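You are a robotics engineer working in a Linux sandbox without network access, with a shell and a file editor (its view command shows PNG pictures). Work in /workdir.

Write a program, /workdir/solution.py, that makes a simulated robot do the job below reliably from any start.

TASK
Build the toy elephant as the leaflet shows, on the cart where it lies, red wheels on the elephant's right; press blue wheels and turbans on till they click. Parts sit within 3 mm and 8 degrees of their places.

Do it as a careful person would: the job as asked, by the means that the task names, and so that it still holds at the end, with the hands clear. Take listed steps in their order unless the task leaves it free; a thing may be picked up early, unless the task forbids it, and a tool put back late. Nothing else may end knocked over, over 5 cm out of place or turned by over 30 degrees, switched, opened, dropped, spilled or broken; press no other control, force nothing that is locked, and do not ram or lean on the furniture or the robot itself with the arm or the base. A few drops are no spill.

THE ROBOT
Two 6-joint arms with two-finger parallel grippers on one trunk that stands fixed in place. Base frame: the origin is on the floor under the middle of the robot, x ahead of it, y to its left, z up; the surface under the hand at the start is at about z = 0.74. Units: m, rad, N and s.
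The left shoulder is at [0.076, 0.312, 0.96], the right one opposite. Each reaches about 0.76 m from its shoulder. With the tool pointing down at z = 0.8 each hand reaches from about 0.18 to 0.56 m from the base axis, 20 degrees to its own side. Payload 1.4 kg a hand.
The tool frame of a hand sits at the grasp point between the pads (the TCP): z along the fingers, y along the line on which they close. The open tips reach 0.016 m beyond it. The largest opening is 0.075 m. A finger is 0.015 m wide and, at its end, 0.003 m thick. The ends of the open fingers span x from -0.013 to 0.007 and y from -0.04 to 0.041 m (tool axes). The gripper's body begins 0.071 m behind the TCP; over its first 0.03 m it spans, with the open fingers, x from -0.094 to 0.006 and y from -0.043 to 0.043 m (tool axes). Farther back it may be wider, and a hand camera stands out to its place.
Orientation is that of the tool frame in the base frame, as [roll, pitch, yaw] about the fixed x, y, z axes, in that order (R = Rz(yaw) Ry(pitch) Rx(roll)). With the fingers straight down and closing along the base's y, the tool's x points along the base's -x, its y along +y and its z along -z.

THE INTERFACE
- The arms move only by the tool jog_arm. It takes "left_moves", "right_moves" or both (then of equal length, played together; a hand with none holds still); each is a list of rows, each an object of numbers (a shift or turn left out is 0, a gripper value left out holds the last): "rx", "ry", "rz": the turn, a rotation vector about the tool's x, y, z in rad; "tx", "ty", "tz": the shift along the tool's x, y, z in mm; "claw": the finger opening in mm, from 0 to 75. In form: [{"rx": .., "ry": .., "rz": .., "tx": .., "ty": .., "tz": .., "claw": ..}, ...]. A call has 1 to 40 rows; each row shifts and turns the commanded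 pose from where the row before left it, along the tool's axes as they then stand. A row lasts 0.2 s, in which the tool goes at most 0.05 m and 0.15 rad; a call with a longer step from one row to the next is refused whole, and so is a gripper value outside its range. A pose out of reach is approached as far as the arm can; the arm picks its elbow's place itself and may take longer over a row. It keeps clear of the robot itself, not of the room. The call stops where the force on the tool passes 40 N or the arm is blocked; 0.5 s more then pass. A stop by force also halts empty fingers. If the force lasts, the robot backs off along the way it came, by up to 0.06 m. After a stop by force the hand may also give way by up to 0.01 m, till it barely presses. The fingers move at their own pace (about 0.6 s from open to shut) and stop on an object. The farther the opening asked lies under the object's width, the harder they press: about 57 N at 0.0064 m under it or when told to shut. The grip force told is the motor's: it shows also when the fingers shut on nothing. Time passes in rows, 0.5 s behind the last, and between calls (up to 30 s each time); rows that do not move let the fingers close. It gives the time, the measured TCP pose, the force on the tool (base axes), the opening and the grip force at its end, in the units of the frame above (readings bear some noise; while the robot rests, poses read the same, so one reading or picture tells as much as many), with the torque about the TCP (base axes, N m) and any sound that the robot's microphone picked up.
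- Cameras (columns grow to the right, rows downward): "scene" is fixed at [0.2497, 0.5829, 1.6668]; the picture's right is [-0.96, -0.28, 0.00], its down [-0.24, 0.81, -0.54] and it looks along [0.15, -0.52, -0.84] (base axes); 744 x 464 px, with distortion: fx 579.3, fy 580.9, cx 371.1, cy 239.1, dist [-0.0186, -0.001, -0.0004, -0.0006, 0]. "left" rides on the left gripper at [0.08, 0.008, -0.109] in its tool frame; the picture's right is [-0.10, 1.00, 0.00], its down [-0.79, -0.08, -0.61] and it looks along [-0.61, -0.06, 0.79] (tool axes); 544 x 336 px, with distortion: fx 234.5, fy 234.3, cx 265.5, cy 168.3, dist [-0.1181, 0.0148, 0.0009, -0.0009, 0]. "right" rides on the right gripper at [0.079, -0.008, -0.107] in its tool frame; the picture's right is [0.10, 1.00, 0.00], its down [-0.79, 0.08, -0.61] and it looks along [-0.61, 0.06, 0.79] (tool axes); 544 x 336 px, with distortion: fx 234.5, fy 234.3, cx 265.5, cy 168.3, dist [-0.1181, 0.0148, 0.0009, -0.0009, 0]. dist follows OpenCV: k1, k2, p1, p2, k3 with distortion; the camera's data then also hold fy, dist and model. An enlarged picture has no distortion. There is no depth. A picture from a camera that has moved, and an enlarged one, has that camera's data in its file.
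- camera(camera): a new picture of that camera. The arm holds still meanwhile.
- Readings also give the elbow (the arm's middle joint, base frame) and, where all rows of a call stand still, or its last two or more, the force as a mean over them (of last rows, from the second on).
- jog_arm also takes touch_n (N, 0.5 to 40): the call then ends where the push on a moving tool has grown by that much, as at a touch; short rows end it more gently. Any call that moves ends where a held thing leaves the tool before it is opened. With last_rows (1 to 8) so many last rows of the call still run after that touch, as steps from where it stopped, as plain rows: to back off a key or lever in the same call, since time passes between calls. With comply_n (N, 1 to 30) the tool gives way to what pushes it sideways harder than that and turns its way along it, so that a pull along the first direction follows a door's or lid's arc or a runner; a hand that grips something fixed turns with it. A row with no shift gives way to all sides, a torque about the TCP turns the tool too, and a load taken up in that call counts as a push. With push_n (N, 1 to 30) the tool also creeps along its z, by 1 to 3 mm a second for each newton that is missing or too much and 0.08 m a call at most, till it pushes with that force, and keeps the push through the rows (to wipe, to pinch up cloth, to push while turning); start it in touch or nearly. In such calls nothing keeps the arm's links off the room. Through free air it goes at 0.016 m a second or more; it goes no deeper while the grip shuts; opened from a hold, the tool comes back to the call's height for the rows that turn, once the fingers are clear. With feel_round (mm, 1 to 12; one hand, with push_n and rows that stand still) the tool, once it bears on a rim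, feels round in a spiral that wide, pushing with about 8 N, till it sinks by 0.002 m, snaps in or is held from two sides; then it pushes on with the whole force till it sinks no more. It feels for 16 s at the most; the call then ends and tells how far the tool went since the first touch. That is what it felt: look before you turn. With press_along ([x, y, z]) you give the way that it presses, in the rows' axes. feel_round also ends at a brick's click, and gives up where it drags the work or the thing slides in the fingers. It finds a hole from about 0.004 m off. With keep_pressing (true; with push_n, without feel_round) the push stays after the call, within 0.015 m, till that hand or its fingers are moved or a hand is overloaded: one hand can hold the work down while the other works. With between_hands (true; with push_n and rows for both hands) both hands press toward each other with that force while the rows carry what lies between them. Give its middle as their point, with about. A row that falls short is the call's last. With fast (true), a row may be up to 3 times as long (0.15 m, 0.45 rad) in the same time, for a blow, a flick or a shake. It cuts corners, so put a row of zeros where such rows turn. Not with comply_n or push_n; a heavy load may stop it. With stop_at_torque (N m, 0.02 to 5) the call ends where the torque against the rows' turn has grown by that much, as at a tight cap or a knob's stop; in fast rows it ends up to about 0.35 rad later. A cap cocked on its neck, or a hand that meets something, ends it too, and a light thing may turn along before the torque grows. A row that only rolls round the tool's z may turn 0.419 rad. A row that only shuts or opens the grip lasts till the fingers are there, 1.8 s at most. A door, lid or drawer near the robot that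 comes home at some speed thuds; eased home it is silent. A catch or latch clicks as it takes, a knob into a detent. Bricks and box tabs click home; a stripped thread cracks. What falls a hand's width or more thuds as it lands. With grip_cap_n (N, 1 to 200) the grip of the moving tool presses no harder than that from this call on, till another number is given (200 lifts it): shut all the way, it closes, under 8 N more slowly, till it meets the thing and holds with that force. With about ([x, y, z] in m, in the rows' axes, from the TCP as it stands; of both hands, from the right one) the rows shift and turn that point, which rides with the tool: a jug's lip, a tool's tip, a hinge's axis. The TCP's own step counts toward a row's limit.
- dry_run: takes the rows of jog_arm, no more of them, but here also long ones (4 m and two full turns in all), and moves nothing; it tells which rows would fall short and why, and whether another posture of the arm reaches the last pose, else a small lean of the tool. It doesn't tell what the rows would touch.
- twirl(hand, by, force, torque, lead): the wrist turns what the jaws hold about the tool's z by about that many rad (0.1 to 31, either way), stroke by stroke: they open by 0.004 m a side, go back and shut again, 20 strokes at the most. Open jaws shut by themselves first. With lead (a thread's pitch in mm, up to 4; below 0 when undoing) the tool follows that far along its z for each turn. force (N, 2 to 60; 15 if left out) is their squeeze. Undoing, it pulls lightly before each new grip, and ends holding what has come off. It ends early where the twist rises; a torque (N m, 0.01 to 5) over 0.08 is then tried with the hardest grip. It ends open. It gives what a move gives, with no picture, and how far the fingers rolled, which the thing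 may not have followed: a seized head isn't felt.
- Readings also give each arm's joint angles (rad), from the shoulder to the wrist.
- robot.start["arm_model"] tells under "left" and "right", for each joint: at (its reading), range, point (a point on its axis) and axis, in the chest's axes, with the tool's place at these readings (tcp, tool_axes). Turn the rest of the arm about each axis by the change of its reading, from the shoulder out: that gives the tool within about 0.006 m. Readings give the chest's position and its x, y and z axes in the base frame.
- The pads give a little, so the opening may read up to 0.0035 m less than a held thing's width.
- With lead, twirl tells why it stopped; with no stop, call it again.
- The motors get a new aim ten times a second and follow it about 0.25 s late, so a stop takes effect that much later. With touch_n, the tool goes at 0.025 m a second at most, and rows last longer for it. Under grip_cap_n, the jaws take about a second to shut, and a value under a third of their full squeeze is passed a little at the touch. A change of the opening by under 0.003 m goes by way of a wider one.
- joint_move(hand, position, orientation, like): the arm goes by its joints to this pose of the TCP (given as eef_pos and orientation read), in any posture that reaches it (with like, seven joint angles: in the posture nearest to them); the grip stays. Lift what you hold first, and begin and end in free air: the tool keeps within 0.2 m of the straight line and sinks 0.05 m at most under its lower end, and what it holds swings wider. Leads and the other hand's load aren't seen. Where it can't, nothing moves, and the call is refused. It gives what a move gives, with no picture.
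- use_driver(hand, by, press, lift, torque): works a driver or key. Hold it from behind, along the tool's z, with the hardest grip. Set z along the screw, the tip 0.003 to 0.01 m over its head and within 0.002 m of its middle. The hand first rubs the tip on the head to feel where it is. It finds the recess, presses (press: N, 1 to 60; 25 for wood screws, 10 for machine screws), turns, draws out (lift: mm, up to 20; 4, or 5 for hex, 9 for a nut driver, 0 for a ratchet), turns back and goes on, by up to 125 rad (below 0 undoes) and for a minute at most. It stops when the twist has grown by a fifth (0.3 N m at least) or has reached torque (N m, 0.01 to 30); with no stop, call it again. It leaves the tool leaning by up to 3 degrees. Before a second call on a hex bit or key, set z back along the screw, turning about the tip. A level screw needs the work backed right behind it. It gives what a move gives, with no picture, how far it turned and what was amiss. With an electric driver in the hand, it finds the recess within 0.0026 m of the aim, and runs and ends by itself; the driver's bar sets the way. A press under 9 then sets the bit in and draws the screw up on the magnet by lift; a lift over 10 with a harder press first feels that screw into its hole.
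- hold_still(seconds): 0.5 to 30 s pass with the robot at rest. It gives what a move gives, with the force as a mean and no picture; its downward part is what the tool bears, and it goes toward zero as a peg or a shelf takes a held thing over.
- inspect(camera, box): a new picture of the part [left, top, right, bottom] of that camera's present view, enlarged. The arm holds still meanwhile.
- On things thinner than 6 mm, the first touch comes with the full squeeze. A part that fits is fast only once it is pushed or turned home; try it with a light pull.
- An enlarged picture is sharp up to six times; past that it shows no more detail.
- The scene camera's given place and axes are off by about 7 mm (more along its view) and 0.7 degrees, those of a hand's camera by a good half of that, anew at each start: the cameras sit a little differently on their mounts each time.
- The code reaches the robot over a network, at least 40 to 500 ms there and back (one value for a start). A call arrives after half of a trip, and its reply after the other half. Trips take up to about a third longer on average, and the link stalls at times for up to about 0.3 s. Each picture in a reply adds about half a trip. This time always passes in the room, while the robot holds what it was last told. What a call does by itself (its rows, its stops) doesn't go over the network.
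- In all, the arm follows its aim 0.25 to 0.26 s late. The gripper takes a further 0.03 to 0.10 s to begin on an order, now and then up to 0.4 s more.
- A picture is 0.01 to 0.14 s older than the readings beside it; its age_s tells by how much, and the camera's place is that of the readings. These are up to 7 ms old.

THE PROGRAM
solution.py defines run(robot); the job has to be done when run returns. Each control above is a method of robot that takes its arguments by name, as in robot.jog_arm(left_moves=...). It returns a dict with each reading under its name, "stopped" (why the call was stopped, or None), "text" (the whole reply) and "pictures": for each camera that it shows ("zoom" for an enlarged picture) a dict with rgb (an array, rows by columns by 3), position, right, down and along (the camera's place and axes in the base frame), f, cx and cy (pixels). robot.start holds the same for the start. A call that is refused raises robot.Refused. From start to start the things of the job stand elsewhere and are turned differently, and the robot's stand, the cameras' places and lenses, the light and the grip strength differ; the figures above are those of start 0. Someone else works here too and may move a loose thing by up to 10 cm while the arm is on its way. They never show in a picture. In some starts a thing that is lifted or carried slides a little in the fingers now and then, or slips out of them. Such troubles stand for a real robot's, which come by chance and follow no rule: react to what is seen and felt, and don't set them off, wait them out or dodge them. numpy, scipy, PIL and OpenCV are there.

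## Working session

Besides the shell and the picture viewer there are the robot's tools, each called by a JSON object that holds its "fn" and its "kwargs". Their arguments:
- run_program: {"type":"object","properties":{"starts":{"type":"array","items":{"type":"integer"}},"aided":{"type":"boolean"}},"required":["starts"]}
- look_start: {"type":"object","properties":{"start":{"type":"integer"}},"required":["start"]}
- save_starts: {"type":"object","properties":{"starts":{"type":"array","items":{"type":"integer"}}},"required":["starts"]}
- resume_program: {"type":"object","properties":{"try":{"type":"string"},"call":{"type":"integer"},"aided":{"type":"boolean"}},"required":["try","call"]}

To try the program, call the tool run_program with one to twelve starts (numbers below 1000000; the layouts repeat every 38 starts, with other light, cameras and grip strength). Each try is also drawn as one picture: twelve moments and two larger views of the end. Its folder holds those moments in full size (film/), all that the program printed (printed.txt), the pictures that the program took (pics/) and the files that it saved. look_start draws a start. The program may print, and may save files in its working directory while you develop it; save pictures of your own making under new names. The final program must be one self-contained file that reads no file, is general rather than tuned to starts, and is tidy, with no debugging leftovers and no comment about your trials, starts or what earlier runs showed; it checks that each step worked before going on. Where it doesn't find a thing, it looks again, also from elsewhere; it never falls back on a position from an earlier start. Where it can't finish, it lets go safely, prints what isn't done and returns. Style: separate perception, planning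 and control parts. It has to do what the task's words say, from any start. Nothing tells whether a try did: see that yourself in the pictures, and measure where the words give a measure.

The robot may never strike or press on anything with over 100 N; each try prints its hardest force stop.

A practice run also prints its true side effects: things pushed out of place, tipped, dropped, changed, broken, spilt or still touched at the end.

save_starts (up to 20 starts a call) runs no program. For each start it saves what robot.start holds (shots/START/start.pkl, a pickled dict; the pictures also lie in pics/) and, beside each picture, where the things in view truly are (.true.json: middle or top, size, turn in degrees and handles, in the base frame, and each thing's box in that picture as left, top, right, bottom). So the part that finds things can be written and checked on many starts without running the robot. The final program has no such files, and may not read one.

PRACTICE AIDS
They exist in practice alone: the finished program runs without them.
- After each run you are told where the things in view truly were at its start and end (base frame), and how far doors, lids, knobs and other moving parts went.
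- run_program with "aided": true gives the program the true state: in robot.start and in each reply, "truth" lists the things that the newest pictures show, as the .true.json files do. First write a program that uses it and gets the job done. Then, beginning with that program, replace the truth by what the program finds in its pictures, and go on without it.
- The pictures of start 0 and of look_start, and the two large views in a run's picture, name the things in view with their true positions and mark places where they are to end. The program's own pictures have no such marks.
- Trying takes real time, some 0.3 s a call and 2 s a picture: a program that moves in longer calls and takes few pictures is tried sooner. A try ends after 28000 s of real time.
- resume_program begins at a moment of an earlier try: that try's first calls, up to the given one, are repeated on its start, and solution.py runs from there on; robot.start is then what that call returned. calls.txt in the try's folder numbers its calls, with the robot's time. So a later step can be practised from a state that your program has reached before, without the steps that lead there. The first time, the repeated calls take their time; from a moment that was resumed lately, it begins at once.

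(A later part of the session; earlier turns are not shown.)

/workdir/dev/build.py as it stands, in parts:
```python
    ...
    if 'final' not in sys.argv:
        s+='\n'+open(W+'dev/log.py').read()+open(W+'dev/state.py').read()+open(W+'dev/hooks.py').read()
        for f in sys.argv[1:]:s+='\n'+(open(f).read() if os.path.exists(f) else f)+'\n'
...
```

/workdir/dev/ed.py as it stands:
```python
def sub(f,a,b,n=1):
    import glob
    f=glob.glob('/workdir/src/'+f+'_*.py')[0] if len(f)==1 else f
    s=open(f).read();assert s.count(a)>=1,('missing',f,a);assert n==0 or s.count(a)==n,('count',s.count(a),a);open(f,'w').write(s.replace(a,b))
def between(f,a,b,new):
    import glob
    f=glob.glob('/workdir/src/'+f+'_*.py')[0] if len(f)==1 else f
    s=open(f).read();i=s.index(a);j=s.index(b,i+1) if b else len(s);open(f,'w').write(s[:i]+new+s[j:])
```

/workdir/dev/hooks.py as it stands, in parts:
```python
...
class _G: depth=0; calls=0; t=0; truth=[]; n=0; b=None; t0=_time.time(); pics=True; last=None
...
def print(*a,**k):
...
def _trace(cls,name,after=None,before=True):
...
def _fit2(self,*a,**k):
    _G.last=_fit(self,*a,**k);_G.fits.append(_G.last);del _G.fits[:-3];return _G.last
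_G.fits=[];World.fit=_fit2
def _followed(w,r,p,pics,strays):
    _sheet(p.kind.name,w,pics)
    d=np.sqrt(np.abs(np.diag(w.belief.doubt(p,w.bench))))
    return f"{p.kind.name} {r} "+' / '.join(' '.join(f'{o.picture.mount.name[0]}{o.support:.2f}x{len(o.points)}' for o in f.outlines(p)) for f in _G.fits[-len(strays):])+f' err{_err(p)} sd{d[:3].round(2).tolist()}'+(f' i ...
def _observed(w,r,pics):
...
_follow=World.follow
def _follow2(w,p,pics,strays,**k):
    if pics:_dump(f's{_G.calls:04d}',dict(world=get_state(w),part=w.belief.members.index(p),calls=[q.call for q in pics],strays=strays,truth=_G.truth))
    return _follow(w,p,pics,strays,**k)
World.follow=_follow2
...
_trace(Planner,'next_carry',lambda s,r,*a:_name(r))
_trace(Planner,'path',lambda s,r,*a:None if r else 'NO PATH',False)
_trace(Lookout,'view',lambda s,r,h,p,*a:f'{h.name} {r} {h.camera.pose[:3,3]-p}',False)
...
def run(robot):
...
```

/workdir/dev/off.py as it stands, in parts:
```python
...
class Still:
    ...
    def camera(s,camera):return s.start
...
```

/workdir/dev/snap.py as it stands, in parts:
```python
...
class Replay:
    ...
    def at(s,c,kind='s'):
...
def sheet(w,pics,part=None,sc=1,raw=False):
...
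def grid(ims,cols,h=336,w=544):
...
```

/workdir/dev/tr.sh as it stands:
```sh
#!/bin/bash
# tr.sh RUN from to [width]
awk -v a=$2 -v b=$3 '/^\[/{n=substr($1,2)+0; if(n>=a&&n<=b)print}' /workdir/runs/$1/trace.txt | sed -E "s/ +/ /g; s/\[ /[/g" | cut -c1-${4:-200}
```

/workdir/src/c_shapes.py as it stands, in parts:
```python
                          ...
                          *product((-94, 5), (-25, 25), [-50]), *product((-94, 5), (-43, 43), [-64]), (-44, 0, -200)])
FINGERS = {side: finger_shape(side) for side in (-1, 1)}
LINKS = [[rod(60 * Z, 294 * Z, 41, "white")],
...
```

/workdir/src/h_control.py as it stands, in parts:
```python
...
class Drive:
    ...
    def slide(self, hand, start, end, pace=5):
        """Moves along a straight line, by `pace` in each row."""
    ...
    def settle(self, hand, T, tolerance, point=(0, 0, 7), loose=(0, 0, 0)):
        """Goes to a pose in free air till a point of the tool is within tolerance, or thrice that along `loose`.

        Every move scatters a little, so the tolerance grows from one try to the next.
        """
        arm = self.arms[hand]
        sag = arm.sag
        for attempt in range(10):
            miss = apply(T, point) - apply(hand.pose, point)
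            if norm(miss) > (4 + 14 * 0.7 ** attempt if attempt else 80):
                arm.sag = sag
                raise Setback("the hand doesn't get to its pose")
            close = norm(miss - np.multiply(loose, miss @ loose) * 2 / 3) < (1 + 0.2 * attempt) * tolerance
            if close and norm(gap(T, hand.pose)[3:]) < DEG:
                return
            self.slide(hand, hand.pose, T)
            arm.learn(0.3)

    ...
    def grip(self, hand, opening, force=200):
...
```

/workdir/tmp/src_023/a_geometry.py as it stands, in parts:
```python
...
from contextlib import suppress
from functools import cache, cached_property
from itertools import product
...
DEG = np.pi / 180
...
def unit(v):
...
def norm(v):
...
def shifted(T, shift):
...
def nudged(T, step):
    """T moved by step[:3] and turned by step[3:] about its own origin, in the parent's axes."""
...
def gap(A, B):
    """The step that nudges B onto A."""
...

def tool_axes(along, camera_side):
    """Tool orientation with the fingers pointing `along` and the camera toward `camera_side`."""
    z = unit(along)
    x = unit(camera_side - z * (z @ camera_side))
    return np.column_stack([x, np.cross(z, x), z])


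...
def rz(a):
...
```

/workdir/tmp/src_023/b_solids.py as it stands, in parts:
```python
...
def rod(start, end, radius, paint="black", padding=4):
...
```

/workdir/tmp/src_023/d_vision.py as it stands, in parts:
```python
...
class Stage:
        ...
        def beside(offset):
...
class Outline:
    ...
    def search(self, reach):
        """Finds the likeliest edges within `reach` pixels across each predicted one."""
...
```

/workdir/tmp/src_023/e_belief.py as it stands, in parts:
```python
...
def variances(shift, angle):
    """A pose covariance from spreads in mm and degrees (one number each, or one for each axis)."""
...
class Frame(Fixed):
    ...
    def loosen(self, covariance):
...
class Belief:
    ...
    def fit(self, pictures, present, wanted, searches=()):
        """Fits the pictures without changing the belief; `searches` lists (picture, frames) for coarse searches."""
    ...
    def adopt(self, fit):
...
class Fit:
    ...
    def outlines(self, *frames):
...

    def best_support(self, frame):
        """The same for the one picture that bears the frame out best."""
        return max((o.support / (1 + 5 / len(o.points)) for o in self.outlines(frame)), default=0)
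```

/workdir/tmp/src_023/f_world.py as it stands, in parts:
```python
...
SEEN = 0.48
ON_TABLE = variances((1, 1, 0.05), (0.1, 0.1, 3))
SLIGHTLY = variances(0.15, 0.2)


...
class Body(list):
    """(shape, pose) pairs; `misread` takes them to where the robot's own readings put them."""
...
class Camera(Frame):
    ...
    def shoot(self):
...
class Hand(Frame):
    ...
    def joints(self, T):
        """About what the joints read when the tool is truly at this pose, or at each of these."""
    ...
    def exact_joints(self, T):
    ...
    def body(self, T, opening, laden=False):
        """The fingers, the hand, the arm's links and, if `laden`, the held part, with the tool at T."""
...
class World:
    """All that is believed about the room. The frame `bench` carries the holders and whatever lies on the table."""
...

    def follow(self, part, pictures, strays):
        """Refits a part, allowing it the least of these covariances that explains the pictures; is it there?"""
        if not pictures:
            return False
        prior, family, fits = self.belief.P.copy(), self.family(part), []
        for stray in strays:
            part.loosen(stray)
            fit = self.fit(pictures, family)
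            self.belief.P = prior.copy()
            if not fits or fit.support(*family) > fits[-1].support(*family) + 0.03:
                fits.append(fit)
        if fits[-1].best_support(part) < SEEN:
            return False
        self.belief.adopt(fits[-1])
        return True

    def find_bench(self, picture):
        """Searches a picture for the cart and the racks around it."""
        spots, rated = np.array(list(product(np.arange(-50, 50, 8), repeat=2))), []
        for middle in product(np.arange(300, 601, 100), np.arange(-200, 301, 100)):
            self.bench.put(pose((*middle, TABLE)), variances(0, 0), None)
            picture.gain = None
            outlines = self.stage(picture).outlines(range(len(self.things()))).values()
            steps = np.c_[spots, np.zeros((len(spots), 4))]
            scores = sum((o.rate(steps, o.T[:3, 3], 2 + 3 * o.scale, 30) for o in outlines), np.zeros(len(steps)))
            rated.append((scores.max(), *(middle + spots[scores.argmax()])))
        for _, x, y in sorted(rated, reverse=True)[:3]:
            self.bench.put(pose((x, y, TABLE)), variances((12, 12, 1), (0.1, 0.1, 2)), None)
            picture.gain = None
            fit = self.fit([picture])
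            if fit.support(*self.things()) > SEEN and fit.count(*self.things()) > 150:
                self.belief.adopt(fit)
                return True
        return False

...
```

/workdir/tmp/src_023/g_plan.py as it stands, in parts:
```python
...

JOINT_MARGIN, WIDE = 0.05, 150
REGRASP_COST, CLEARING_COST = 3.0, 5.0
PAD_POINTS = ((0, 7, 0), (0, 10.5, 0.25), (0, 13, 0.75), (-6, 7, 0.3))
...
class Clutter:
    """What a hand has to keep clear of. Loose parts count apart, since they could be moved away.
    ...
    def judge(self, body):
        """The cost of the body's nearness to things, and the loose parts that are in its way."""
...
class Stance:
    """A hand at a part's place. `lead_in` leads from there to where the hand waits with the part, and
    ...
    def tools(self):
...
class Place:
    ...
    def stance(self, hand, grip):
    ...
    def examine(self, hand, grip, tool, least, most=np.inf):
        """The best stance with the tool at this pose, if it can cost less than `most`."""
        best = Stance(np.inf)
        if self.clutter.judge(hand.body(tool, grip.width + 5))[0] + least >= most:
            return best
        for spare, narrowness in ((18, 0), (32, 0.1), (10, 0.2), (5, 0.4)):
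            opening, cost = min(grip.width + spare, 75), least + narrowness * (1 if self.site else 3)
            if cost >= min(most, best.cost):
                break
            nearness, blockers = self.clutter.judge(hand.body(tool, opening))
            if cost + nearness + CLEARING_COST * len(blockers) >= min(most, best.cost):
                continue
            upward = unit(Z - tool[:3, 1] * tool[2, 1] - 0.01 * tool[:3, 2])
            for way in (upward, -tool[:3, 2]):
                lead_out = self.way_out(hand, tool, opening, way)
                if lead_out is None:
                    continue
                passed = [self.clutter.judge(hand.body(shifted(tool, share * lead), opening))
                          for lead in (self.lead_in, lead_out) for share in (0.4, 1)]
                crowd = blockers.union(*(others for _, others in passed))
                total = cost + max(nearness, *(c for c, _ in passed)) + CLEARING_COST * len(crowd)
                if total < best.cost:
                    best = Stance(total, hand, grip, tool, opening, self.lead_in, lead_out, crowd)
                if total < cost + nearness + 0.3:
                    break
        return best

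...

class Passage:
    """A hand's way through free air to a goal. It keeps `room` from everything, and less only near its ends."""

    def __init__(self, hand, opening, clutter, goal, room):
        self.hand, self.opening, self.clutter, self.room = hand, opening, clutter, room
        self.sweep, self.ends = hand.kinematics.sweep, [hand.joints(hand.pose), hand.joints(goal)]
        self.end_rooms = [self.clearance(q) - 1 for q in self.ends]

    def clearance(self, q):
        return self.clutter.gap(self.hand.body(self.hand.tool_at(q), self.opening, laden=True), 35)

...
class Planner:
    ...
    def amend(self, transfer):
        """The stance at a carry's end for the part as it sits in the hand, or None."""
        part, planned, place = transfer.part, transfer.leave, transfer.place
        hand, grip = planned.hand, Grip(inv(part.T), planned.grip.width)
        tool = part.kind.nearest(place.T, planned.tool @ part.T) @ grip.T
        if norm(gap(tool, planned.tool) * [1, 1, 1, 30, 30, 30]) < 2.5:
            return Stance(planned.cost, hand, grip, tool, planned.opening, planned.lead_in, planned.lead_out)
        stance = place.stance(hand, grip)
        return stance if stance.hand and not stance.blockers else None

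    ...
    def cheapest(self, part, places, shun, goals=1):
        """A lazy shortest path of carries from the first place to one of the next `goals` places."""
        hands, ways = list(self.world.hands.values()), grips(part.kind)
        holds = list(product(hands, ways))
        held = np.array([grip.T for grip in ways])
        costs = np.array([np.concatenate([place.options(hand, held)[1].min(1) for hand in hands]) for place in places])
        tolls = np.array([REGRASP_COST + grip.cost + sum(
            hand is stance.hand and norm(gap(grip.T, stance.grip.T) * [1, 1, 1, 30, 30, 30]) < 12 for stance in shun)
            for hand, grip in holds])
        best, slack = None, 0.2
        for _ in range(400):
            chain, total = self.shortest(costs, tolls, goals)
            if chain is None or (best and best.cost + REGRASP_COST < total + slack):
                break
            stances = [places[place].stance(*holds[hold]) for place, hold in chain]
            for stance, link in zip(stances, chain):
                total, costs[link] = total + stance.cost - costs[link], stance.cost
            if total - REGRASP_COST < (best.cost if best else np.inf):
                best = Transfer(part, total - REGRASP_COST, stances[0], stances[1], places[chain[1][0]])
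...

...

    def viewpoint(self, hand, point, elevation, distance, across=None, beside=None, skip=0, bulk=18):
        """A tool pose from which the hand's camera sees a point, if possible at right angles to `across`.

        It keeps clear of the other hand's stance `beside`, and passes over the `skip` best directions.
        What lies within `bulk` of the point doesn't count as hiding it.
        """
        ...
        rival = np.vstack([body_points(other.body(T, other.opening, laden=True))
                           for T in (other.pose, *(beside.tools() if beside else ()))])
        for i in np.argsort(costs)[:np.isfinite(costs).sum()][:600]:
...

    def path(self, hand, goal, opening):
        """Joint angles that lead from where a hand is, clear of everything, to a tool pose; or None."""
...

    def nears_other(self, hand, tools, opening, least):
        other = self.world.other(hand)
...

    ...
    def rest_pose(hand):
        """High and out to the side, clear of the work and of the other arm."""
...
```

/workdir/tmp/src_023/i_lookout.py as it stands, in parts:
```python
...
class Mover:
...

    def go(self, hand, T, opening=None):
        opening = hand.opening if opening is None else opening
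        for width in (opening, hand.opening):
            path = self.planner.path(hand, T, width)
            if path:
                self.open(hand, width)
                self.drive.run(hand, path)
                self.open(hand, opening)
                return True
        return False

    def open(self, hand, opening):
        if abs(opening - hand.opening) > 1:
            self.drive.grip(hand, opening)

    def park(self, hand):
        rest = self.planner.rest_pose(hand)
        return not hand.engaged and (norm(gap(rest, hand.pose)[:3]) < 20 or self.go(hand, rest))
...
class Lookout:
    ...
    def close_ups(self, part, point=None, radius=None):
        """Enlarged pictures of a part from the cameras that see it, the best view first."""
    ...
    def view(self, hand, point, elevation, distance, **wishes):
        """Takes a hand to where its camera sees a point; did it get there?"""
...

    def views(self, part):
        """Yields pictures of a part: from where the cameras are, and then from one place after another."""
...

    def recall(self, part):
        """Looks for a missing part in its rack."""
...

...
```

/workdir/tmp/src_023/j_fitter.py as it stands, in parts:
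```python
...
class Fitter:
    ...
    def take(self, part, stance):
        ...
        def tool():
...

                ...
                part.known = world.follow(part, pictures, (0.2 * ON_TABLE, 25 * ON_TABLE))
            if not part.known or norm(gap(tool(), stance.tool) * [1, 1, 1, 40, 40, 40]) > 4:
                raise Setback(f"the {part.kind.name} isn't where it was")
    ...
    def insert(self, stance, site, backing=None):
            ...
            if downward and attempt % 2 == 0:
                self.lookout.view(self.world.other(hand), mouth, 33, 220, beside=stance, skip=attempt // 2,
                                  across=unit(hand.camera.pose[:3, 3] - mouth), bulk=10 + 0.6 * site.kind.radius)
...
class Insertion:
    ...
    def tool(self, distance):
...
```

```bash
cd /workdir && grep -H 'passed its limit' runs/*/trace.txt | cut -c1-200; grep -H 'thud\|left the tool' runs/*/trace.txt | cut -c1-120; cat dev/t13.py; cat dev/t33.py
```

```text
runs/022_start0/trace.txt:[1228]  !! stopped in row 11 (left hand): the force on the tool passed its limit at 43 N (the readings are from after the stop); the commanded pose is now the measured one
runs/022_start0/trace.txt:[1228] ## Setback at the front axle: stopped in row 11 (left hand): the force on the tool passed its limit at 43 N (the readings are from after the stop); the commanded pose 
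runs/022_start0/trace.txt:[848]   !! heard: thud, thud, thud
runs/022_start5/trace.txt:[1106]   !! heard: thud, thud, thud, thud
runs/022_start8/trace.txt:[417]  !! stopped in row 13 (left hand): the held thing left the tool; the commanded pose is n
runs/022_start8/trace.txt:[417] ## Setback at the seat: stopped in row 13 (left hand): the held thing left the tool; the
runs/023_start16/trace.txt:[529]  !! stopped in row 14 (left hand): the held thing left the tool; the commanded pose is 
runs/023_start16/trace.txt:[529] ## Setback at the rear turban: stopped in row 14 (left hand): the held thing left the t
runs/023_start16/trace.txt:[748]  !! heard: thud, thud
runs/023_start3/trace.txt:[780]  !! heard: thud
runs/023_start3/trace.txt:[780]  !! stopped in row 14 (left hand): the held thing left the tool; the commanded pose is n
runs/023_start3/trace.txt:[780] ## Setback at the rear guard: stopped in row 14 (left hand): the held thing left the too
from off import *
def plan_all(w,n):
    pl=Planner(w);out=[];t00=time.time()
    for h in w.hands.values():put_hand(h,pl.rest_pose(h))
    for site in SITES:
        for it in range(7):
            t0=time.time();tag='';b=None
            if site.kind in(WHEEL,AXLE):
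                b=pl.backing(site.base or site)
                tag='**NOBACK**' if b is None else f'b{b.cost:.1f}'
            t=pl.next_carry(site,b)
            if t is None:
                out.append(f'**FAIL {site.name}**');p=[p for p in w.parts if p.kind is site.kind and p.site is None][0];p.put(site.T,ON_TABLE,w.part_at(site.base));p.site=site;break
            if t.part.kind is not site.kind:tag='clear-'
            p=t.part;h=t.take.hand;[put_hand(k,pl.rest_pose(k)) for k in w.hands.values()]
            a=pl.path(h,shifted(t.take.tool,t.take.lead_out),t.take.opening);put_hand(h,t.take.tool,t.take.grip.width);p.put(inv(t.take.grip.T),ON_TABLE,h);h.held=p
            put_hand(h,shifted(t.take.tool,t.take.lead_in));b=pl.path(h,shifted(t.leave.tool,t.leave.lead_in),h.opening);put_hand(h,t.leave.tool);h.held=None
            p.hand_to(w.part_at(site.base) if t.place.site else w.bench,ON_TABLE);p.site=t.place.site
            put_hand(h,shifted(t.leave.tool,t.leave.lead_out));c=pl.path(h,pl.rest_pose(h),t.leave.opening)
            if p.site:p.T=site.T
            out.append(f"{tag}{p.kind.name[:3]}:{h.name[0]}{t.cost:.1f}({lean(t.take.tool):.0f}{'s'*int(t.take.askew)},{lean(t.leave.tool):.0f}){'' if p.site else '>'}"+''.join(f'**NOPATH{k}**' for k,v in enumerate((a,b,c)) if v is None)+(f'[{time.time()-t0:.0f}s]' if time.time()-t0>5 else ''))
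            if p.site:break
        else:out.append('**LOOP**');break
    print(n,w.bench.T[:2,3],f'{time.time()-t00:.0f}s',*[o for o in out if os.environ.get('ALL') or '*' in o or '>' in o],flush=True)
if __name__=='__main__':
    for n in map(int,sys.argv[1:]):plan_all(true_world(n),n)
from snap import *
import sys
r=Replay('023_start16')
w=pose_at(r,747);h=w.hands['right']
np.set_printoptions(precision=1,suppress=True,linewidth=200)
print(h.pose, h.camera.pose[:3,3], w.bench.pose[:3,3])
for p in w.parts:print(p.kind.name,p.centre)
for c in (744,745,748):
    n,kw,rep=r.L[c]
    if 'right_moves' not in kw:continue
    prev=next(r.L[j][2] for j in range(c-1,0,-1) if 'left_eef_pos' in r.L[j][2])
    T=tool_reading(prev,'right')
    cl=Clutter(w,[h.held]);print(c)
    for row in [{}]+kw['right_moves']:
        T=T@pose([row.get(k,0) for k in('tx','ty','tz')],rot(np.array([row.get(k,0) for k in('rx','ry','rz')],float)))
        q=h.kinematics.inverse(T);TT=h.tool_at(q)
        b=h.body(TT,h.opening,laden=True)
        i,g=cl.near(b,60)
        k=i[g.argmin()] if len(g) else 0
        which=[round(body_gaps([x],cl.points[k:k+1],99)[0]) for x in b]
        print(TT[:3,3],TT[:3,0].round(2).tolist(),(TT@h.camera.T)[:3,3],np.degrees(q),round(g.min(initial=60),1),getattr(cl.things[cl.owners[k]],'kind',cl).name if hasattr(cl.things[cl.owners[k]],'kind') else 'holder',cl.points[k],which)
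```

```bash
cd /workdir && cat > tmp/e.py <<'EOF'
from ed import *
sub('h','''        sag = arm.sag
''','''        offset = arm.offset
''')
sub('h','arm.sag = sag','arm.offset = offset')
sub('c','''FINGERS = {side''','''SIGHT = [rod((80, 0, -109), (8, 0, -6), 4)]
FINGERS = {side''')
sub('g','''JOINT_MARGIN, WIDE = 0.05, 150
''','''JOINT_MARGIN, WIDE, TIGHT = 0.05, 150, 10
ESCAPES = [Z, *(rz(angle) @ unit(X + rise * Z) for angle in np.arange(0, 360, 45) * DEG for rise in (1, 0))]
''')
sub('g','''        if self.clutter.judge(hand.body(tool, grip.width + 5))[0] + least >= most:
            return best
''','''        if self.clutter.judge(hand.body(tool, grip.width + 5))[0] + least >= most:
            return best
        least += BLINDNESS_COST * (self.clutter.gap(Body([(SIGHT, tool)]), 1) <= 0)
''')
sub('g','REGRASP_COST, CLEARING_COST = 3.0, 5.0','REGRASP_COST, CLEARING_COST, BLINDNESS_COST = 3.0, 5.0, 1.5')
between('g','class Passage:','    def clearance','''class Route:
    """A hand's way to a goal: the straight shift `leaving`, a `path` of joint angles with the fingers `opening` apart,
    and the straight shift `arriving`."""

    def __init__(self, leaving, path, opening, arriving):
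        self.leaving, self.path, self.opening, self.arriving = leaving, path, opening, arriving


class Passage:
    """A way through free air between two poses. It keeps `room` from everything, and less only near its ends."""

    def __init__(self, hand, opening, clutter, poses, room):
        self.hand, self.opening, self.clutter, self.room = hand, opening, clutter, room
        self.sweep, self.ends = hand.kinematics.sweep, [hand.joints(T) for T in poses]
        self.end_rooms = [self.clearance(q) - 1 for q in self.ends]

''')
between('g','    def path(self','    def nears_other','''    def route(self, hand, goal, opening):
        """A route from where a hand is, clear of everything, to a tool pose and an opening; or None."""
        other = self.world.other(hand)
        clutter = Clutter(self.world, [hand.held], Stance(0, other, None, other.pose, other.opening))
        leaving, waiting = self.escape(hand, hand.pose, hand.opening, clutter), self.escape(hand, goal, opening, clutter)
        ends = shifted(hand.pose, leaving), shifted(goal, waiting)
        passages = [Passage(hand, width, clutter, ends, room) for room in (20, 9) for width in {opening, hand.opening}]
        for passage in sorted(passages, key=lambda passage: -min(4, *passage.end_rooms)):
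            corners = passage.corners(self.rest_pose(hand)) if passage.end_rooms[1] > -1 else None
            if corners is not None:
                return Route(leaving, [*corners, hand.exact_joints(ends[1])], passage.opening, -waiting)
        return None

    @staticmethod
    def escape(hand, T, opening, clutter):
        """The straight shift that best gains room from a tight pose, without losing any on the way."""
        def room(shift):
            return clutter.gap(hand.body(shifted(T, shift), opening, laden=True), 2 * TIGHT)

        first, margin = room(0 * Z), min(hand.margin(T) - 0.005, JOINT_MARGIN)
        best, best_shift = first, 0 * Z
        for way in (-T[:3, 2], *ESCAPES) if first < TIGHT else ():
            most, toll = first, 0
            for shift in np.outer(np.arange(6, 61, 6), way):
                here = room(shift)
                most, toll = max(most, here), toll + 0.6 + 0.1 * max(TIGHT - here, 0)
                if here < most - 0.5 or hand.margin(shifted(T, shift)) < margin or 2 * TIGHT - toll <= best:
                    break
                if here - toll > best:
                    best, best_shift = here - toll, shift
        return best_shift

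''')
sub('g','across=None, beside=None, skip=0','across=None, skip=0')
sub('g',"It keeps clear of the other hand's stance `beside`, and passes over the `skip` best directions.","It keeps clear of the other hand's work, and passes over the `skip` best directions.")
sub('g','*(beside.tools() if beside else ())','*(other.engaged.tools() if other.engaged else ())')
between('i','    def go(','    def open(','''    def go(self, hand, T, opening=None):
        """Goes to a pose and an opening; was there a way?"""
        drive, opening = self.drive, hand.opening if opening is None else opening
        route = self.planner.route(hand, T, opening)
        if route is None:
            return False
        if route.leaving.any():
            drive.slide(hand, hand.pose, shifted(hand.pose, route.leaving))
        self.open(hand, route.opening)
        drive.run(hand, route.path)
        self.open(hand, opening)
        if route.arriving.any():
            drive.settle(hand, shifted(T, -route.arriving), 2)
            drive.slide(hand, shifted(T, -route.arriving), T)
        return True

''')
between('i','    def views(','    def recall','''    def views(self, part, point=None, radius=None):
        """Yields pictures of a part: from where the cameras are, and then from one place after another."""
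        world = self.world
        yield self.close_ups(part, point, radius)
        hands = [hand for hand in world.hands.values() if not (hand.held or hand.engaged)]
        for skip, hand in product(range(2), sorted(hands, key=lambda hand: norm(hand.kinematics.base - part.centre))):
            if world.other(hand) in hands:
                self.mover.park(world.other(hand))
            if self.view(hand, part.centre, 45, 200 + part.kind.radius, skip=skip, bulk=part.kind.radius):
                yield self.close_ups(part, point, radius) + [hand.camera.shoot()]

''')
sub('j',', beside=stance, skip=attempt // 2,',', skip=attempt // 2,')
sub('dev/hooks.py',"_trace(Planner,'path',lambda s,r,*a:None if r else 'NO PATH',False)","_trace(Planner,'route',lambda s,r,h,*a:(f'{h.name} {r.leaving} {r.arriving}' if r.leaving.any() or r.arriving.any() else None) if r else 'NO PATH',False)")
sub('dev/t13.py','pl.path(','pl.route(',0)
EOF
PYTHONPATH=dev python tmp/e.py; dev/tr.sh 023_start1 735 790 230; sed -n 1,75p src/b_solids.py
```

```text
[736] follow -> guard True l0.05x91 r0.74x92 / l0.78x90 r0.74x94 err[-0.9 -0.2 0. ] sd[0.25, 0.32, 0.23]
[736] inspect -> rear guard 0.19 [-0.3 -0.4 -0. ] [-0.1 -0.4 0. ]
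[736] ADVANCE front guard t=980 real=1420 cpu=182
[737] next_carry front guard None .
[737] next_carry -> <guard 1.5 to front guard>
[737] take guard <right c0.1 z[0.16, -0.3, -0.94] x[0.5 -0.8 0.3] at[501. -137.7 770.5] o36>
[741] follow -> guard True r0.68x50 r0.59x27 / r0.70x48 r0.57x24 err[-1.9 0.1 0.1] sd[0.22, 0.21, 0.09]
[746] follow -> guard True r0.70x60 / r0.70x59 err[-1.9 0.2 0.1] sd[0.26, 0.33, 0.1]
[750] follow -> guard True r0.71x56 / r0.74x56 err[-1.3 -0.6 -1. ] sd[0.36, 0.35, 1.25] inhand[-5.9 0. 30.3][0.328, 0.003, -0.945] w16.5
[750] bring <guard 1.5 to front guard>
[753] follow -> guard True r0.47x57 / r0.78x43 err[-3. -0.8 1.4] sd[0.35, 0.31, 1.26] inhand[-8.7 0.6 28.2][0.419, -0.016, -0.908] w16.5
[753] insert <right c0.6 z[0.31, -0.1, -0.95] x[0.9 -0.3 0.3] at[364.3 133.1 815.4] o36> front guard
[754] view -> left True [-116.2 203.9 151.7]
[756] settle -> None 19.2 d=20.5 lat[0.9 0. -0. ] F[1. 2. -0.1]
[759] settle -> None 14.2 d=14.1 lat[-0.1 -0.5 0. ] F[0. 1. 0.]
[762] follow -> guard True r0.77x40 l0.01x27 s0.89x10 / r0.74x41 l0.00x27 s0.81x11 err[-3.6 -0.4 -0. ] sd[0.22, 0.22, 0.6] inhand[-9. 0.7 28.7][0.42, -0.017, -0.908] w16.5
[763] settle -> None 12.7 d=13.3 lat[-0.6 0.2 0. ] F[1.1 1.1 1. ]
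[765] stir -> None 0.0 d=10.2 lat[-2.2 1.5 0. ] F[2.7 4.2 2.3]
[765] feed -> False 0.0 d=10.2 lat[-2.2 1.5 0. ] F[2.7 4.2 2.3]
[766] settle -> None 19.2 d=18.7 lat[-0.5 0.8 -0. ] F[-2.5 -5.7 -0.6]
[768] settle -> None 14.2 d=13.8 lat[-0.9 0.3 0. ] F[0.6 1.1 0.3]
[771] follow -> guard True r0.74x41 l0.00x27 s0.87x10 / r0.80x45 l0.01x25 s0.79x11 err[-3.5 -0.5 0.6] sd[0.26, 0.23, 0.67] inhand[-9. 0.8 28.4][0.422, -0.017, -0.906] w16.5
[773] settle -> None 12.7 d=12.9 lat[-0.6 0.1 0. ] F[-0.9 -1.3 0.2]
[775] stir -> None 1.0 d=9.9 lat[-0.2 0.3 -0. ] F[-0.3 -2.1 2.7]
[775] feed -> False 1.0 d=9.9 lat[-0.2 0.3 -0. ] F[-0.3 -2.1 2.7]
[776] view -> left False [-117. 203.6 150.9]
[776] settle -> None 19.2 d=21.0 lat[1.1 0.6 -0. ] F[-1.9 -4.8 0. ]
[777] settle -> None 14.2 d=14.2 lat[-0.6 -0.6 0. ] F[-0.1 2.1 -0.8]
[780] follow -> guard True r0.73x40 l0.05x29 s0.77x10 / r0.77x43 l0.02x25 s0.79x12 err[-4.3 -0.3 -0.3] sd[0.26, 0.25, 0.65] inhand[-9. 0.9 28.5][0.422, -0.02, -0.907] w16.5
[782] settle -> None 12.7 d=12.3 lat[-0.1 -0.3 0. ] F[1. 1.7 0. ]
[784] stir -> None 2.0 d=9.7 lat[-0.6 0.1 0. ] F[0.2 0.9 2.9]
[784] feed -> False 2.0 d=9.7 lat[-0.6 0.1 0. ] F[0.2 0.9 2.9]
[785] settle -> None 19.2 d=19.5 lat[0.1 0. -0. ] F[3. 6.7 -0.6]
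[787] settle -> None 14.2 d=13.8 lat[-0.8 0. 0. ] F[1.2 0.7 -0.2]
[790] follow -> guard True r0.73x38 l0.02x27 s0.86x11 / r0.75x43 l0.00x25 s0.82x13 err[-3.7 -0.9 -0. ] sd[0.28, 0.24, 0.63] inhand[-9. 1.2 28.5][0.422, -0.029, -0.906] w16.5


# ======================================================================
# Solids: ray casting, edges and surface points
# ======================================================================

PAINTS = {
    "table": (110, 105, 96), "pine": (250, 220, 175), "beech": (250, 220, 160), "brown": (160, 115, 70),
    "red": (215, 35, 30), "blue": (35, 80, 175), "yellow": (240, 195, 35), "orange": (240, 110, 35),
    "pink": (240, 135, 170), "green": (30, 115, 55), "grey": (170, 180, 190), "white": (240, 232, 215),
    "black": (48, 48, 50), "paper": (255, 250, 240),
}
PAINT = {name: i for i, name in enumerate(PAINTS)}
COLOURS = np.array(list(PAINTS.values()), float)
CREASE = np.cos(32 * DEG)


def evenly(first, last, step):
    return np.linspace(first, last, int(np.ceil(abs(last - first) / step)) + 1)


def spread(A, B, step):
    """Evenly spaced points on the segments from A to B, with their directions."""
    length = np.linalg.norm(B - A, axis=1)
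    ends = np.cumsum(length)
    if not len(ends) or ends[-1] < 1e-6:
        return np.zeros((0, 3)), np.zeros((0, 3))
    count = int(ends[-1] / step) + 1
    at = (np.arange(count) + 0.487) * ends[-1] / count
    i = np.searchsorted(ends, at)
    way = (B - A)[i] / length[i, None]
    return B[i] - way * (ends[i] - at)[:, None], way


class Solid:
    """A body with its own axes T in a part's frame. hit(), edges() and surface() work in its own axes."""

    def bound(self, points, T):
        self.T = np.eye(4) if T is None else T
        self.corners = apply(self.T, points)
        self.centre = (self.corners.min(0) + self.corners.max(0)) / 2
        self.radius = np.linalg.norm(self.corners - self.centre, axis=1).max() + 0.3


class Prism(Solid):
    """Outlines in the xy plane (the first is the rim, the others holes), drawn out from z0 to z1."""

    def __init__(self, loops, z0, z1, paint, T=None):
        loops = [np.asarray(loop, float) for loop in loops]
        self.A = np.vstack(loops)
        self.E = np.vstack([np.roll(loop, -1, 0) - loop for loop in loops])
        self.before = np.vstack([loop - np.roll(loop, 1, 0) for loop in loops])
        self.sharp = (unit(self.E) * unit(self.before)).sum(1) < CREASE
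        self.walls = unit(np.c_[self.E[:, 1], -self.E[:, 0], np.zeros(len(self.E))])
        self.z0, self.z1, self.paint = min(z0, z1), max(z0, z1), PAINT[paint]
        self.low, self.high = (np.c_[self.A, np.full(len(self.A), z)] for z in (self.z0, self.z1))
        self.bound(np.vstack([self.low, self.high]), T)

    def hit(self, eye, rays):
        E, w = self.E, self.A - eye[:2]
        scale = 1 / (rays[:, :2] @ np.array([E[:, 1], -E[:, 0]]) + 1e-15)
        t = (w[:, 0] * E[:, 1] - w[:, 1] * E[:, 0]) * scale
        s = (rays[:, :2] @ np.array([-w[:, 1], w[:, 0]])) * scale
        crosses = (s >= 0) & (s < 1)
        caps = (np.array([self.z0, self.z1]) - eye[2]) / (rays[:, 2:] + 1e-15)
        first, last = np.maximum(caps.min(1), 0)[:, None], caps.max(1)[:, None]
        crosses &= t > first
        on_cap = (crosses.sum(1) % 2 == 1) & (first[:, 0] > 0)
        t = np.where(crosses & (t < last), t, np.inf)
        wall = t.argmin(1)
        depth = np.where(on_cap, first[:, 0], t[np.arange(len(t)), wall])
        return depth, np.where(on_cap[:, None], Z, self.walls[wall]), np.full(len(t), self.paint)

    def edges(self, eye, step):
        w = self.A - eye[:2]
```

```bash
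cd /workdir && cat > tmp/e.py <<'EOF'
from ed import *
between('f','    def follow(','    def find_bench','''    def trial(self, part, pictures, stray):
        """A fit that allows the part this much more covariance."""
        prior = self.belief.P.copy()
        part.loosen(stray)
        fit, self.belief.P = self.fit(pictures, self.family(part)), prior
        return fit

    def follow(self, part, pictures, strays):
        """Refits a part, allowing it the least of these covariances that explains the pictures; is it there?

        A picture that dissents from the outcome gets its turn to lead the search.
        """
        if not pictures:
            return False
        family = self.family(part)

        def better(fit, rival):
            return rival if rival.accord(*family) > fit.accord(*family) + 0.02 else fit

        best = reduce(better, (self.trial(part, pictures, stray) for stray in strays))
        for outline in best.outlines(part):
            if outline.picture is not pictures[0] and outline.support < SEEN and len(outline.points) > 12:
                reordered = sorted(pictures, key=lambda picture: picture is not outline.picture)
                best = better(best, self.trial(part, reordered, strays[-1]))
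        if best.best_support(part) < SEEN:
            return False
        self.belief.adopt(best)
        return True

''')
sub('e','''    def best_support(self, frame):
        """The same for the one picture that bears the frame out best."""
''','''    def accord(self, *frames):
        """Like the support, but each picture has its say, and one that dissents weighs heavily."""
        says = [(len(o.points) / (len(o.points) + 30), o.support) for o in self.outlines(*frames)]
        return sum(say * np.sqrt(support) for say, support in says) / max(sum(say for say, _ in says), 0.01)

    def best_support(self, frame):
        """The support in the one picture that bears the frame out best."""
''')
sub('a','from functools import cache, cached_property','from functools import cache, cached_property, reduce')
sub('dev/hooks.py','del _G.fits[:-3]','del _G.fits[:-6]')
sub('dev/hooks.py','for f in _G.fits[-len(strays):])','for f in _G.fits)')
sub('dev/hooks.py','''def _follow2(w,p,pics,strays,**k):
''','''def _follow2(w,p,pics,strays,**k):
    _G.fits.clear()
''')
EOF
PYTHONPATH=dev python tmp/e.py; cd dev; cat > t43.py <<'EOF'
from snap import *
np.set_printoptions(precision=1,suppress=True,linewidth=200)
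F=[];_f=World.fit
def f2(s,*a):F.append(_f(s,*a));return F[-1]
World.fit=f2
_TN={'axle':'axle','wheel':'blue wheel','elephant':'wooden elephant'}
def err(p,truth):
    c=[np.array(t['centre'])*1e3 for t in truth if 'centre' in t and t['name'].endswith(_TN.get(p.kind.name,p.kind.name))]
    return min((p.centre-x for x in c),key=norm) if c else ''
ims=[];R={}
for a in sys.argv[1:]:
    run,c=a.split(':');r=R[run]=R.get(run) or Replay(run)
    p,pics,st=r.at(int(c));F.clear();ok=r.w.follow(p,pics,st)
    print(a,p.kind.name,ok,' / '.join(' '.join(f'{o.picture.mount.name[0]}{o.support:.2f}x{len(o.points)}' for o in f.outlines(p))+f' ={f.accord(*r.w.family(p)):.2f}' for f in F),err(p,r.d['truth']),'cart',err(r.w.cart,r.d['truth']),p.T[:3,3])
    ims+=sheet(r.w,pics[:2],None,2,False)
grid(ims[:8],2,372,600)
EOF
python t43.py 023_start1:753 023_start1:762 023_start1:881 023_start1:889
```

```text
023_start1:753 guard True r0.47x57 =0.69 / r0.78x43 =0.88 [-3.  -0.8  1.4] cart [-1.9 -0.5  0.9] [-8.7  0.6 28.2]
023_start1:762 guard True r0.77x40 l0.01x27 s0.89x10 =0.61 / r0.74x41 l0.00x27 s0.81x11 =0.58 / l0.00x27 r0.77x39 s0.89x10 =0.58 [-3.6 -0.4 -0. ] cart [-2.5 -0.1  0.6] [-9.   0.7 28.7]
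023_start1:881 guard True l0.57x62 s0.57x29 =0.76 / l0.54x57 s0.79x17 =0.79 [-4.6 -2.3 -0.3] cart [-2.7 -1.1  0.4] [-8.8 -0.4 27.8]
023_start1:889 guard True l0.56x54 r0.12x31 s0.46x32 =0.61 / l0.59x54 r0.10x30 s0.43x35 =0.60 / r0.37x26 l0.55x68 s0.61x47 =0.72 / s0.62x44 l0.58x69 r0.38x28 =0.73 [-3.1 -1.   0.5] cart [-2.6 -1.   0.5] [-2.5 -0.1 28.6]
```

View /workdir/tmp/v.png

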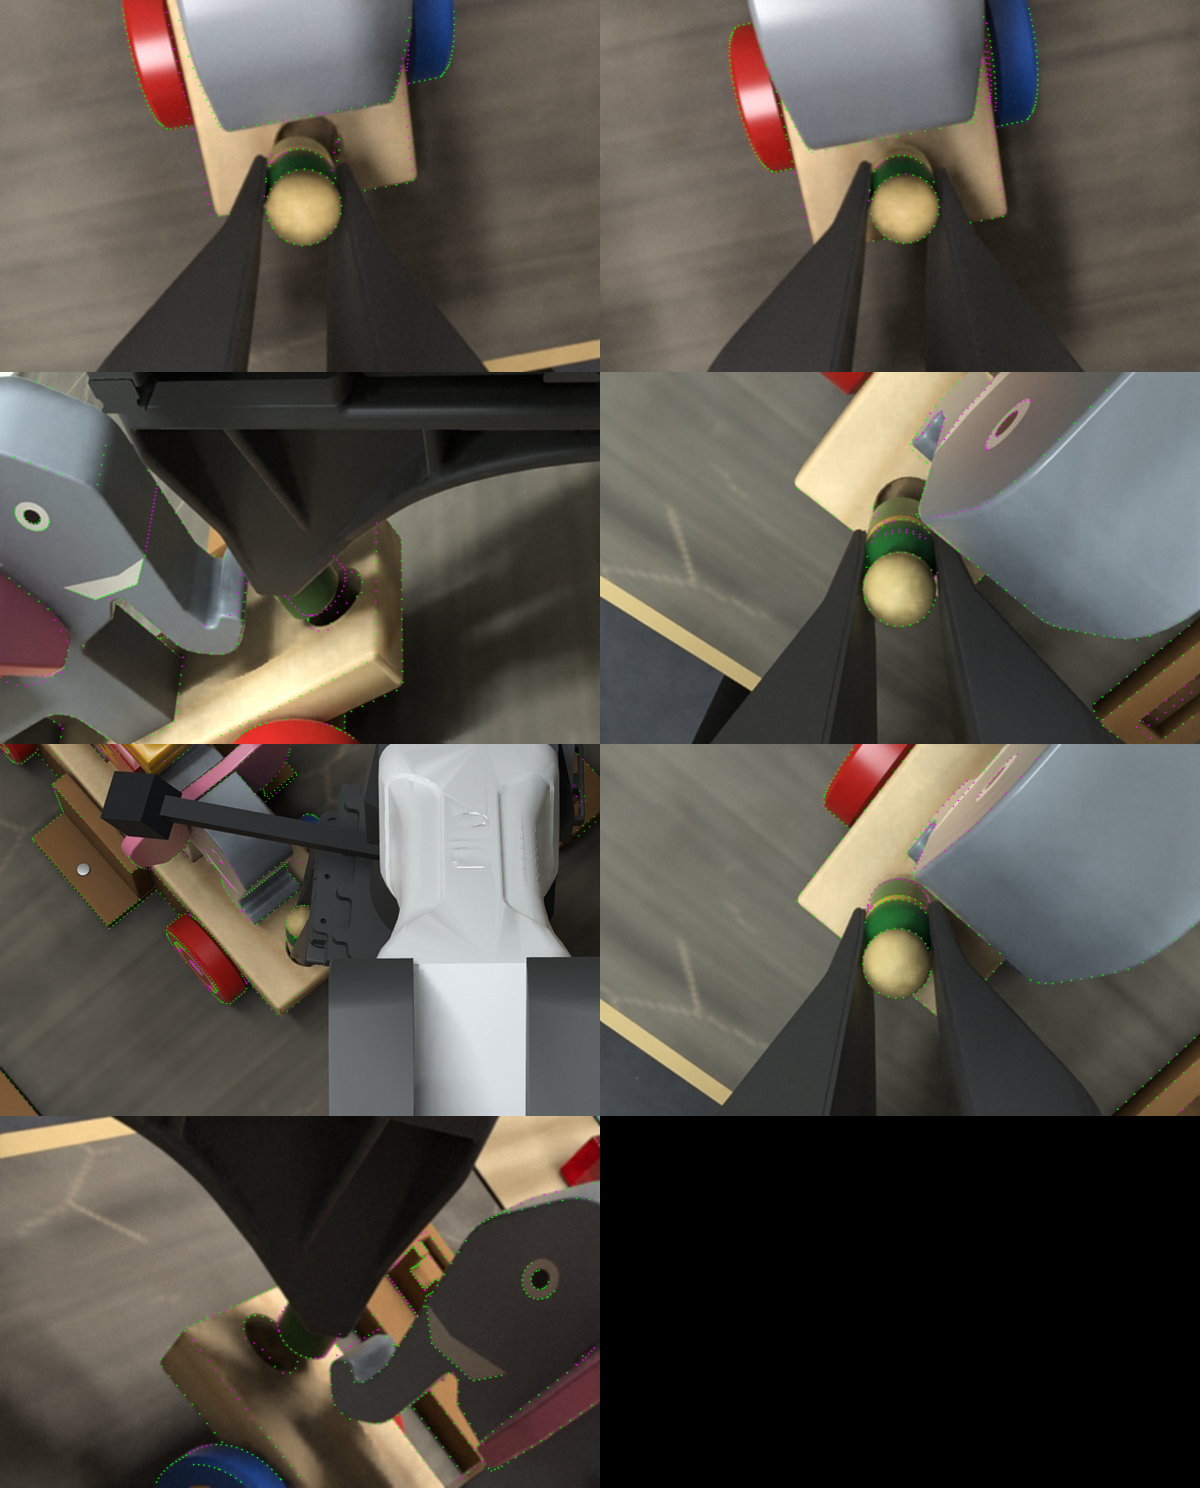

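```bash
cd /workdir && cat > tmp/e.py <<'EOF'
from ed import *
between('f','    def trial(','        if not pictures:\n            return False\n        family','''    def trial(self, part, pictures, stray, guess=None):
        """A fit that allows the part this much more covariance, around a guessed pose if one is given."""
        prior, T = self.belief.P.copy(), part.T
        part.loosen(stray)
        part.T = T if guess is None else guess
        fit = self.fit(pictures, self.family(part))
        fit.x[part.slots] = gap(nudged(part.T, fit.x[part.slots]), T)
        self.belief.P, part.T = prior, T
        return fit

    def follow(self, part, pictures, strays, guesses=()):
        """Refits a part, allowing it the least of these covariances that explains the pictures; is it there?

        Other guesses of its pose get a trial too, and so does each picture that dissents, to lead the search.
        """
''')
sub('f','''        best = reduce(better, (self.trial(part, pictures, stray) for stray in strays))
''','''        trials = [self.trial(part, pictures, stray) for stray in strays]
        best = reduce(better, trials + [self.trial(part, pictures, GUESSED, T) for T in guesses if apart(T, part.T) > 2])
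''')
sub('f','SLIGHTLY = variances(0.15, 0.2)\n','SLIGHTLY, GUESSED = variances(0.15, 0.2), variances(0.5, 1)\n')
sub('a','''def tool_axes(''','''def apart(A, B):
    """About how far the points of a small part lie apart between two poses."""
    return norm(gap(A, B) * np.repeat([1, 30], 3))


def tool_axes(''')
sub('g','norm(gap(tool, planned.tool) * [1, 1, 1, 30, 30, 30])','apart(tool, planned.tool)')
sub('g','norm(gap(grip.T, stance.grip.T) * [1, 1, 1, 30, 30, 30])','apart(grip.T, stance.grip.T)')
sub('j','norm(gap(tool(), stance.tool) * [1, 1, 1, 40, 40, 40]) > 4','apart(tool(), stance.tool) > 3.5')
EOF
PYTHONPATH=dev python tmp/e.py; cd dev; sed -i 's/run,c=a.split(":");//; s/run,c=a.split(.:.);/run,c,*g=a.split(":");/; s/p,pics,st=r.at(int(c));F.clear();ok=r.w.follow(p,pics,st)/G=[r.at(int(k))[0].T for k in g];p,pics,st=r.at(int(c));F.clear();ok=r.w.follow(p,pics,st,G)/' t43.py; python t43.py 023_start1:762:750 023_start1:771:750 023_start1:889:876; dev/tr.sh 023_start1 870 881 2>/dev/null || ./tr.sh 023_start1 870 881
```

```text
023_start1:762:750 guard True r0.77x40 l0.01x27 s0.89x10 =0.61 / r0.74x41 l0.00x27 s0.81x11 =0.58 / r0.42x54 l0.20x29 s0.76x9 =0.61 / l0.00x27 r0.77x39 s0.89x10 =0.58 [-3.6 -0.4 -0. ] cart [-2.5 -0.1  0.6] [-9.   0.7 28.7]
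023_start1:771:750 guard True r0.74x41 l0.00x27 s0.87x10 =0.58 / r0.80x45 l0.01x25 s0.79x11 =0.61 / r0.46x54 l0.21x30 s0.84x12 =0.65 / l0.02x27 r0.77x41 s0.80x11 =0.62 [-2.3 -0.3  0.6] cart [-2.6 -0.2  0.6] [-6.4 -0.4 29.6]
[873] follow -> guard True l0.75x93 s0.77x31 / l0.77x93 s0.77x31 err[-2.8 -0.3 0.2] sd[0.15, 0.15, 0.2]
[878] follow -> guard True l0.79x71 s0.78x28 / l0.79x74 s0.83x24 err[-2.5 -0.7 -0. ] sd[0.21, 0.2, 0.39] inhand[-2.4 0. 28.9][0.167, -0.006, -0.986] w16.2
[878] bring <guard 1.7 to front guard>
[881] follow -> guard True l0.57x62 s0.57x29 / l0.54x57 s0.79x17 err[-4.6 -2.3 -0.3] sd[0.24, 0.27, 0.42] inhand[-8.8 -0.4 27.8][0.337, 0.007, -0.942] w16.2
[881] insert <left c1.4 z[0.11, 0.12, -0.99] x[0.7 0.7 0.2] at[365.6 128.4 812.4] o23> front guardTraceback (most recent call last):
  File "/workdir/dev/t43.py", line 13, in <module>
    G=[r.at(int(k))[0].T for k in g];p,pics,st=r.at(int(c));F.clear();ok=r.w.follow(p,pics,st,G)
       ~~~~^^^^^^^^
  File "/workdir/dev/snap.py", line 12, in at
    d=pickle.load(gzip.open(f'{s.dir}/snap/{kind}{c:04d}.gz'));set_state(s.w,d['world']);s.d=d
                  ~~~~~~~~~^^^^^^^^^^^^^^^^^^^^^^^^^^^^^^^^^^
    binary_file = GzipFile(filename, gz_mode, compresslevel)
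    fileobj = self.myfileobj = builtins.open(filename, mode or 'rb')
                               ~~~~~~~~~~~~~^^^^^^^^^^^^^^^^^^^^^^^^
FileNotFoundError: [Errno 2] No such file or directory: '/workdir/runs/023_start1/snap/s0876.gz'
```

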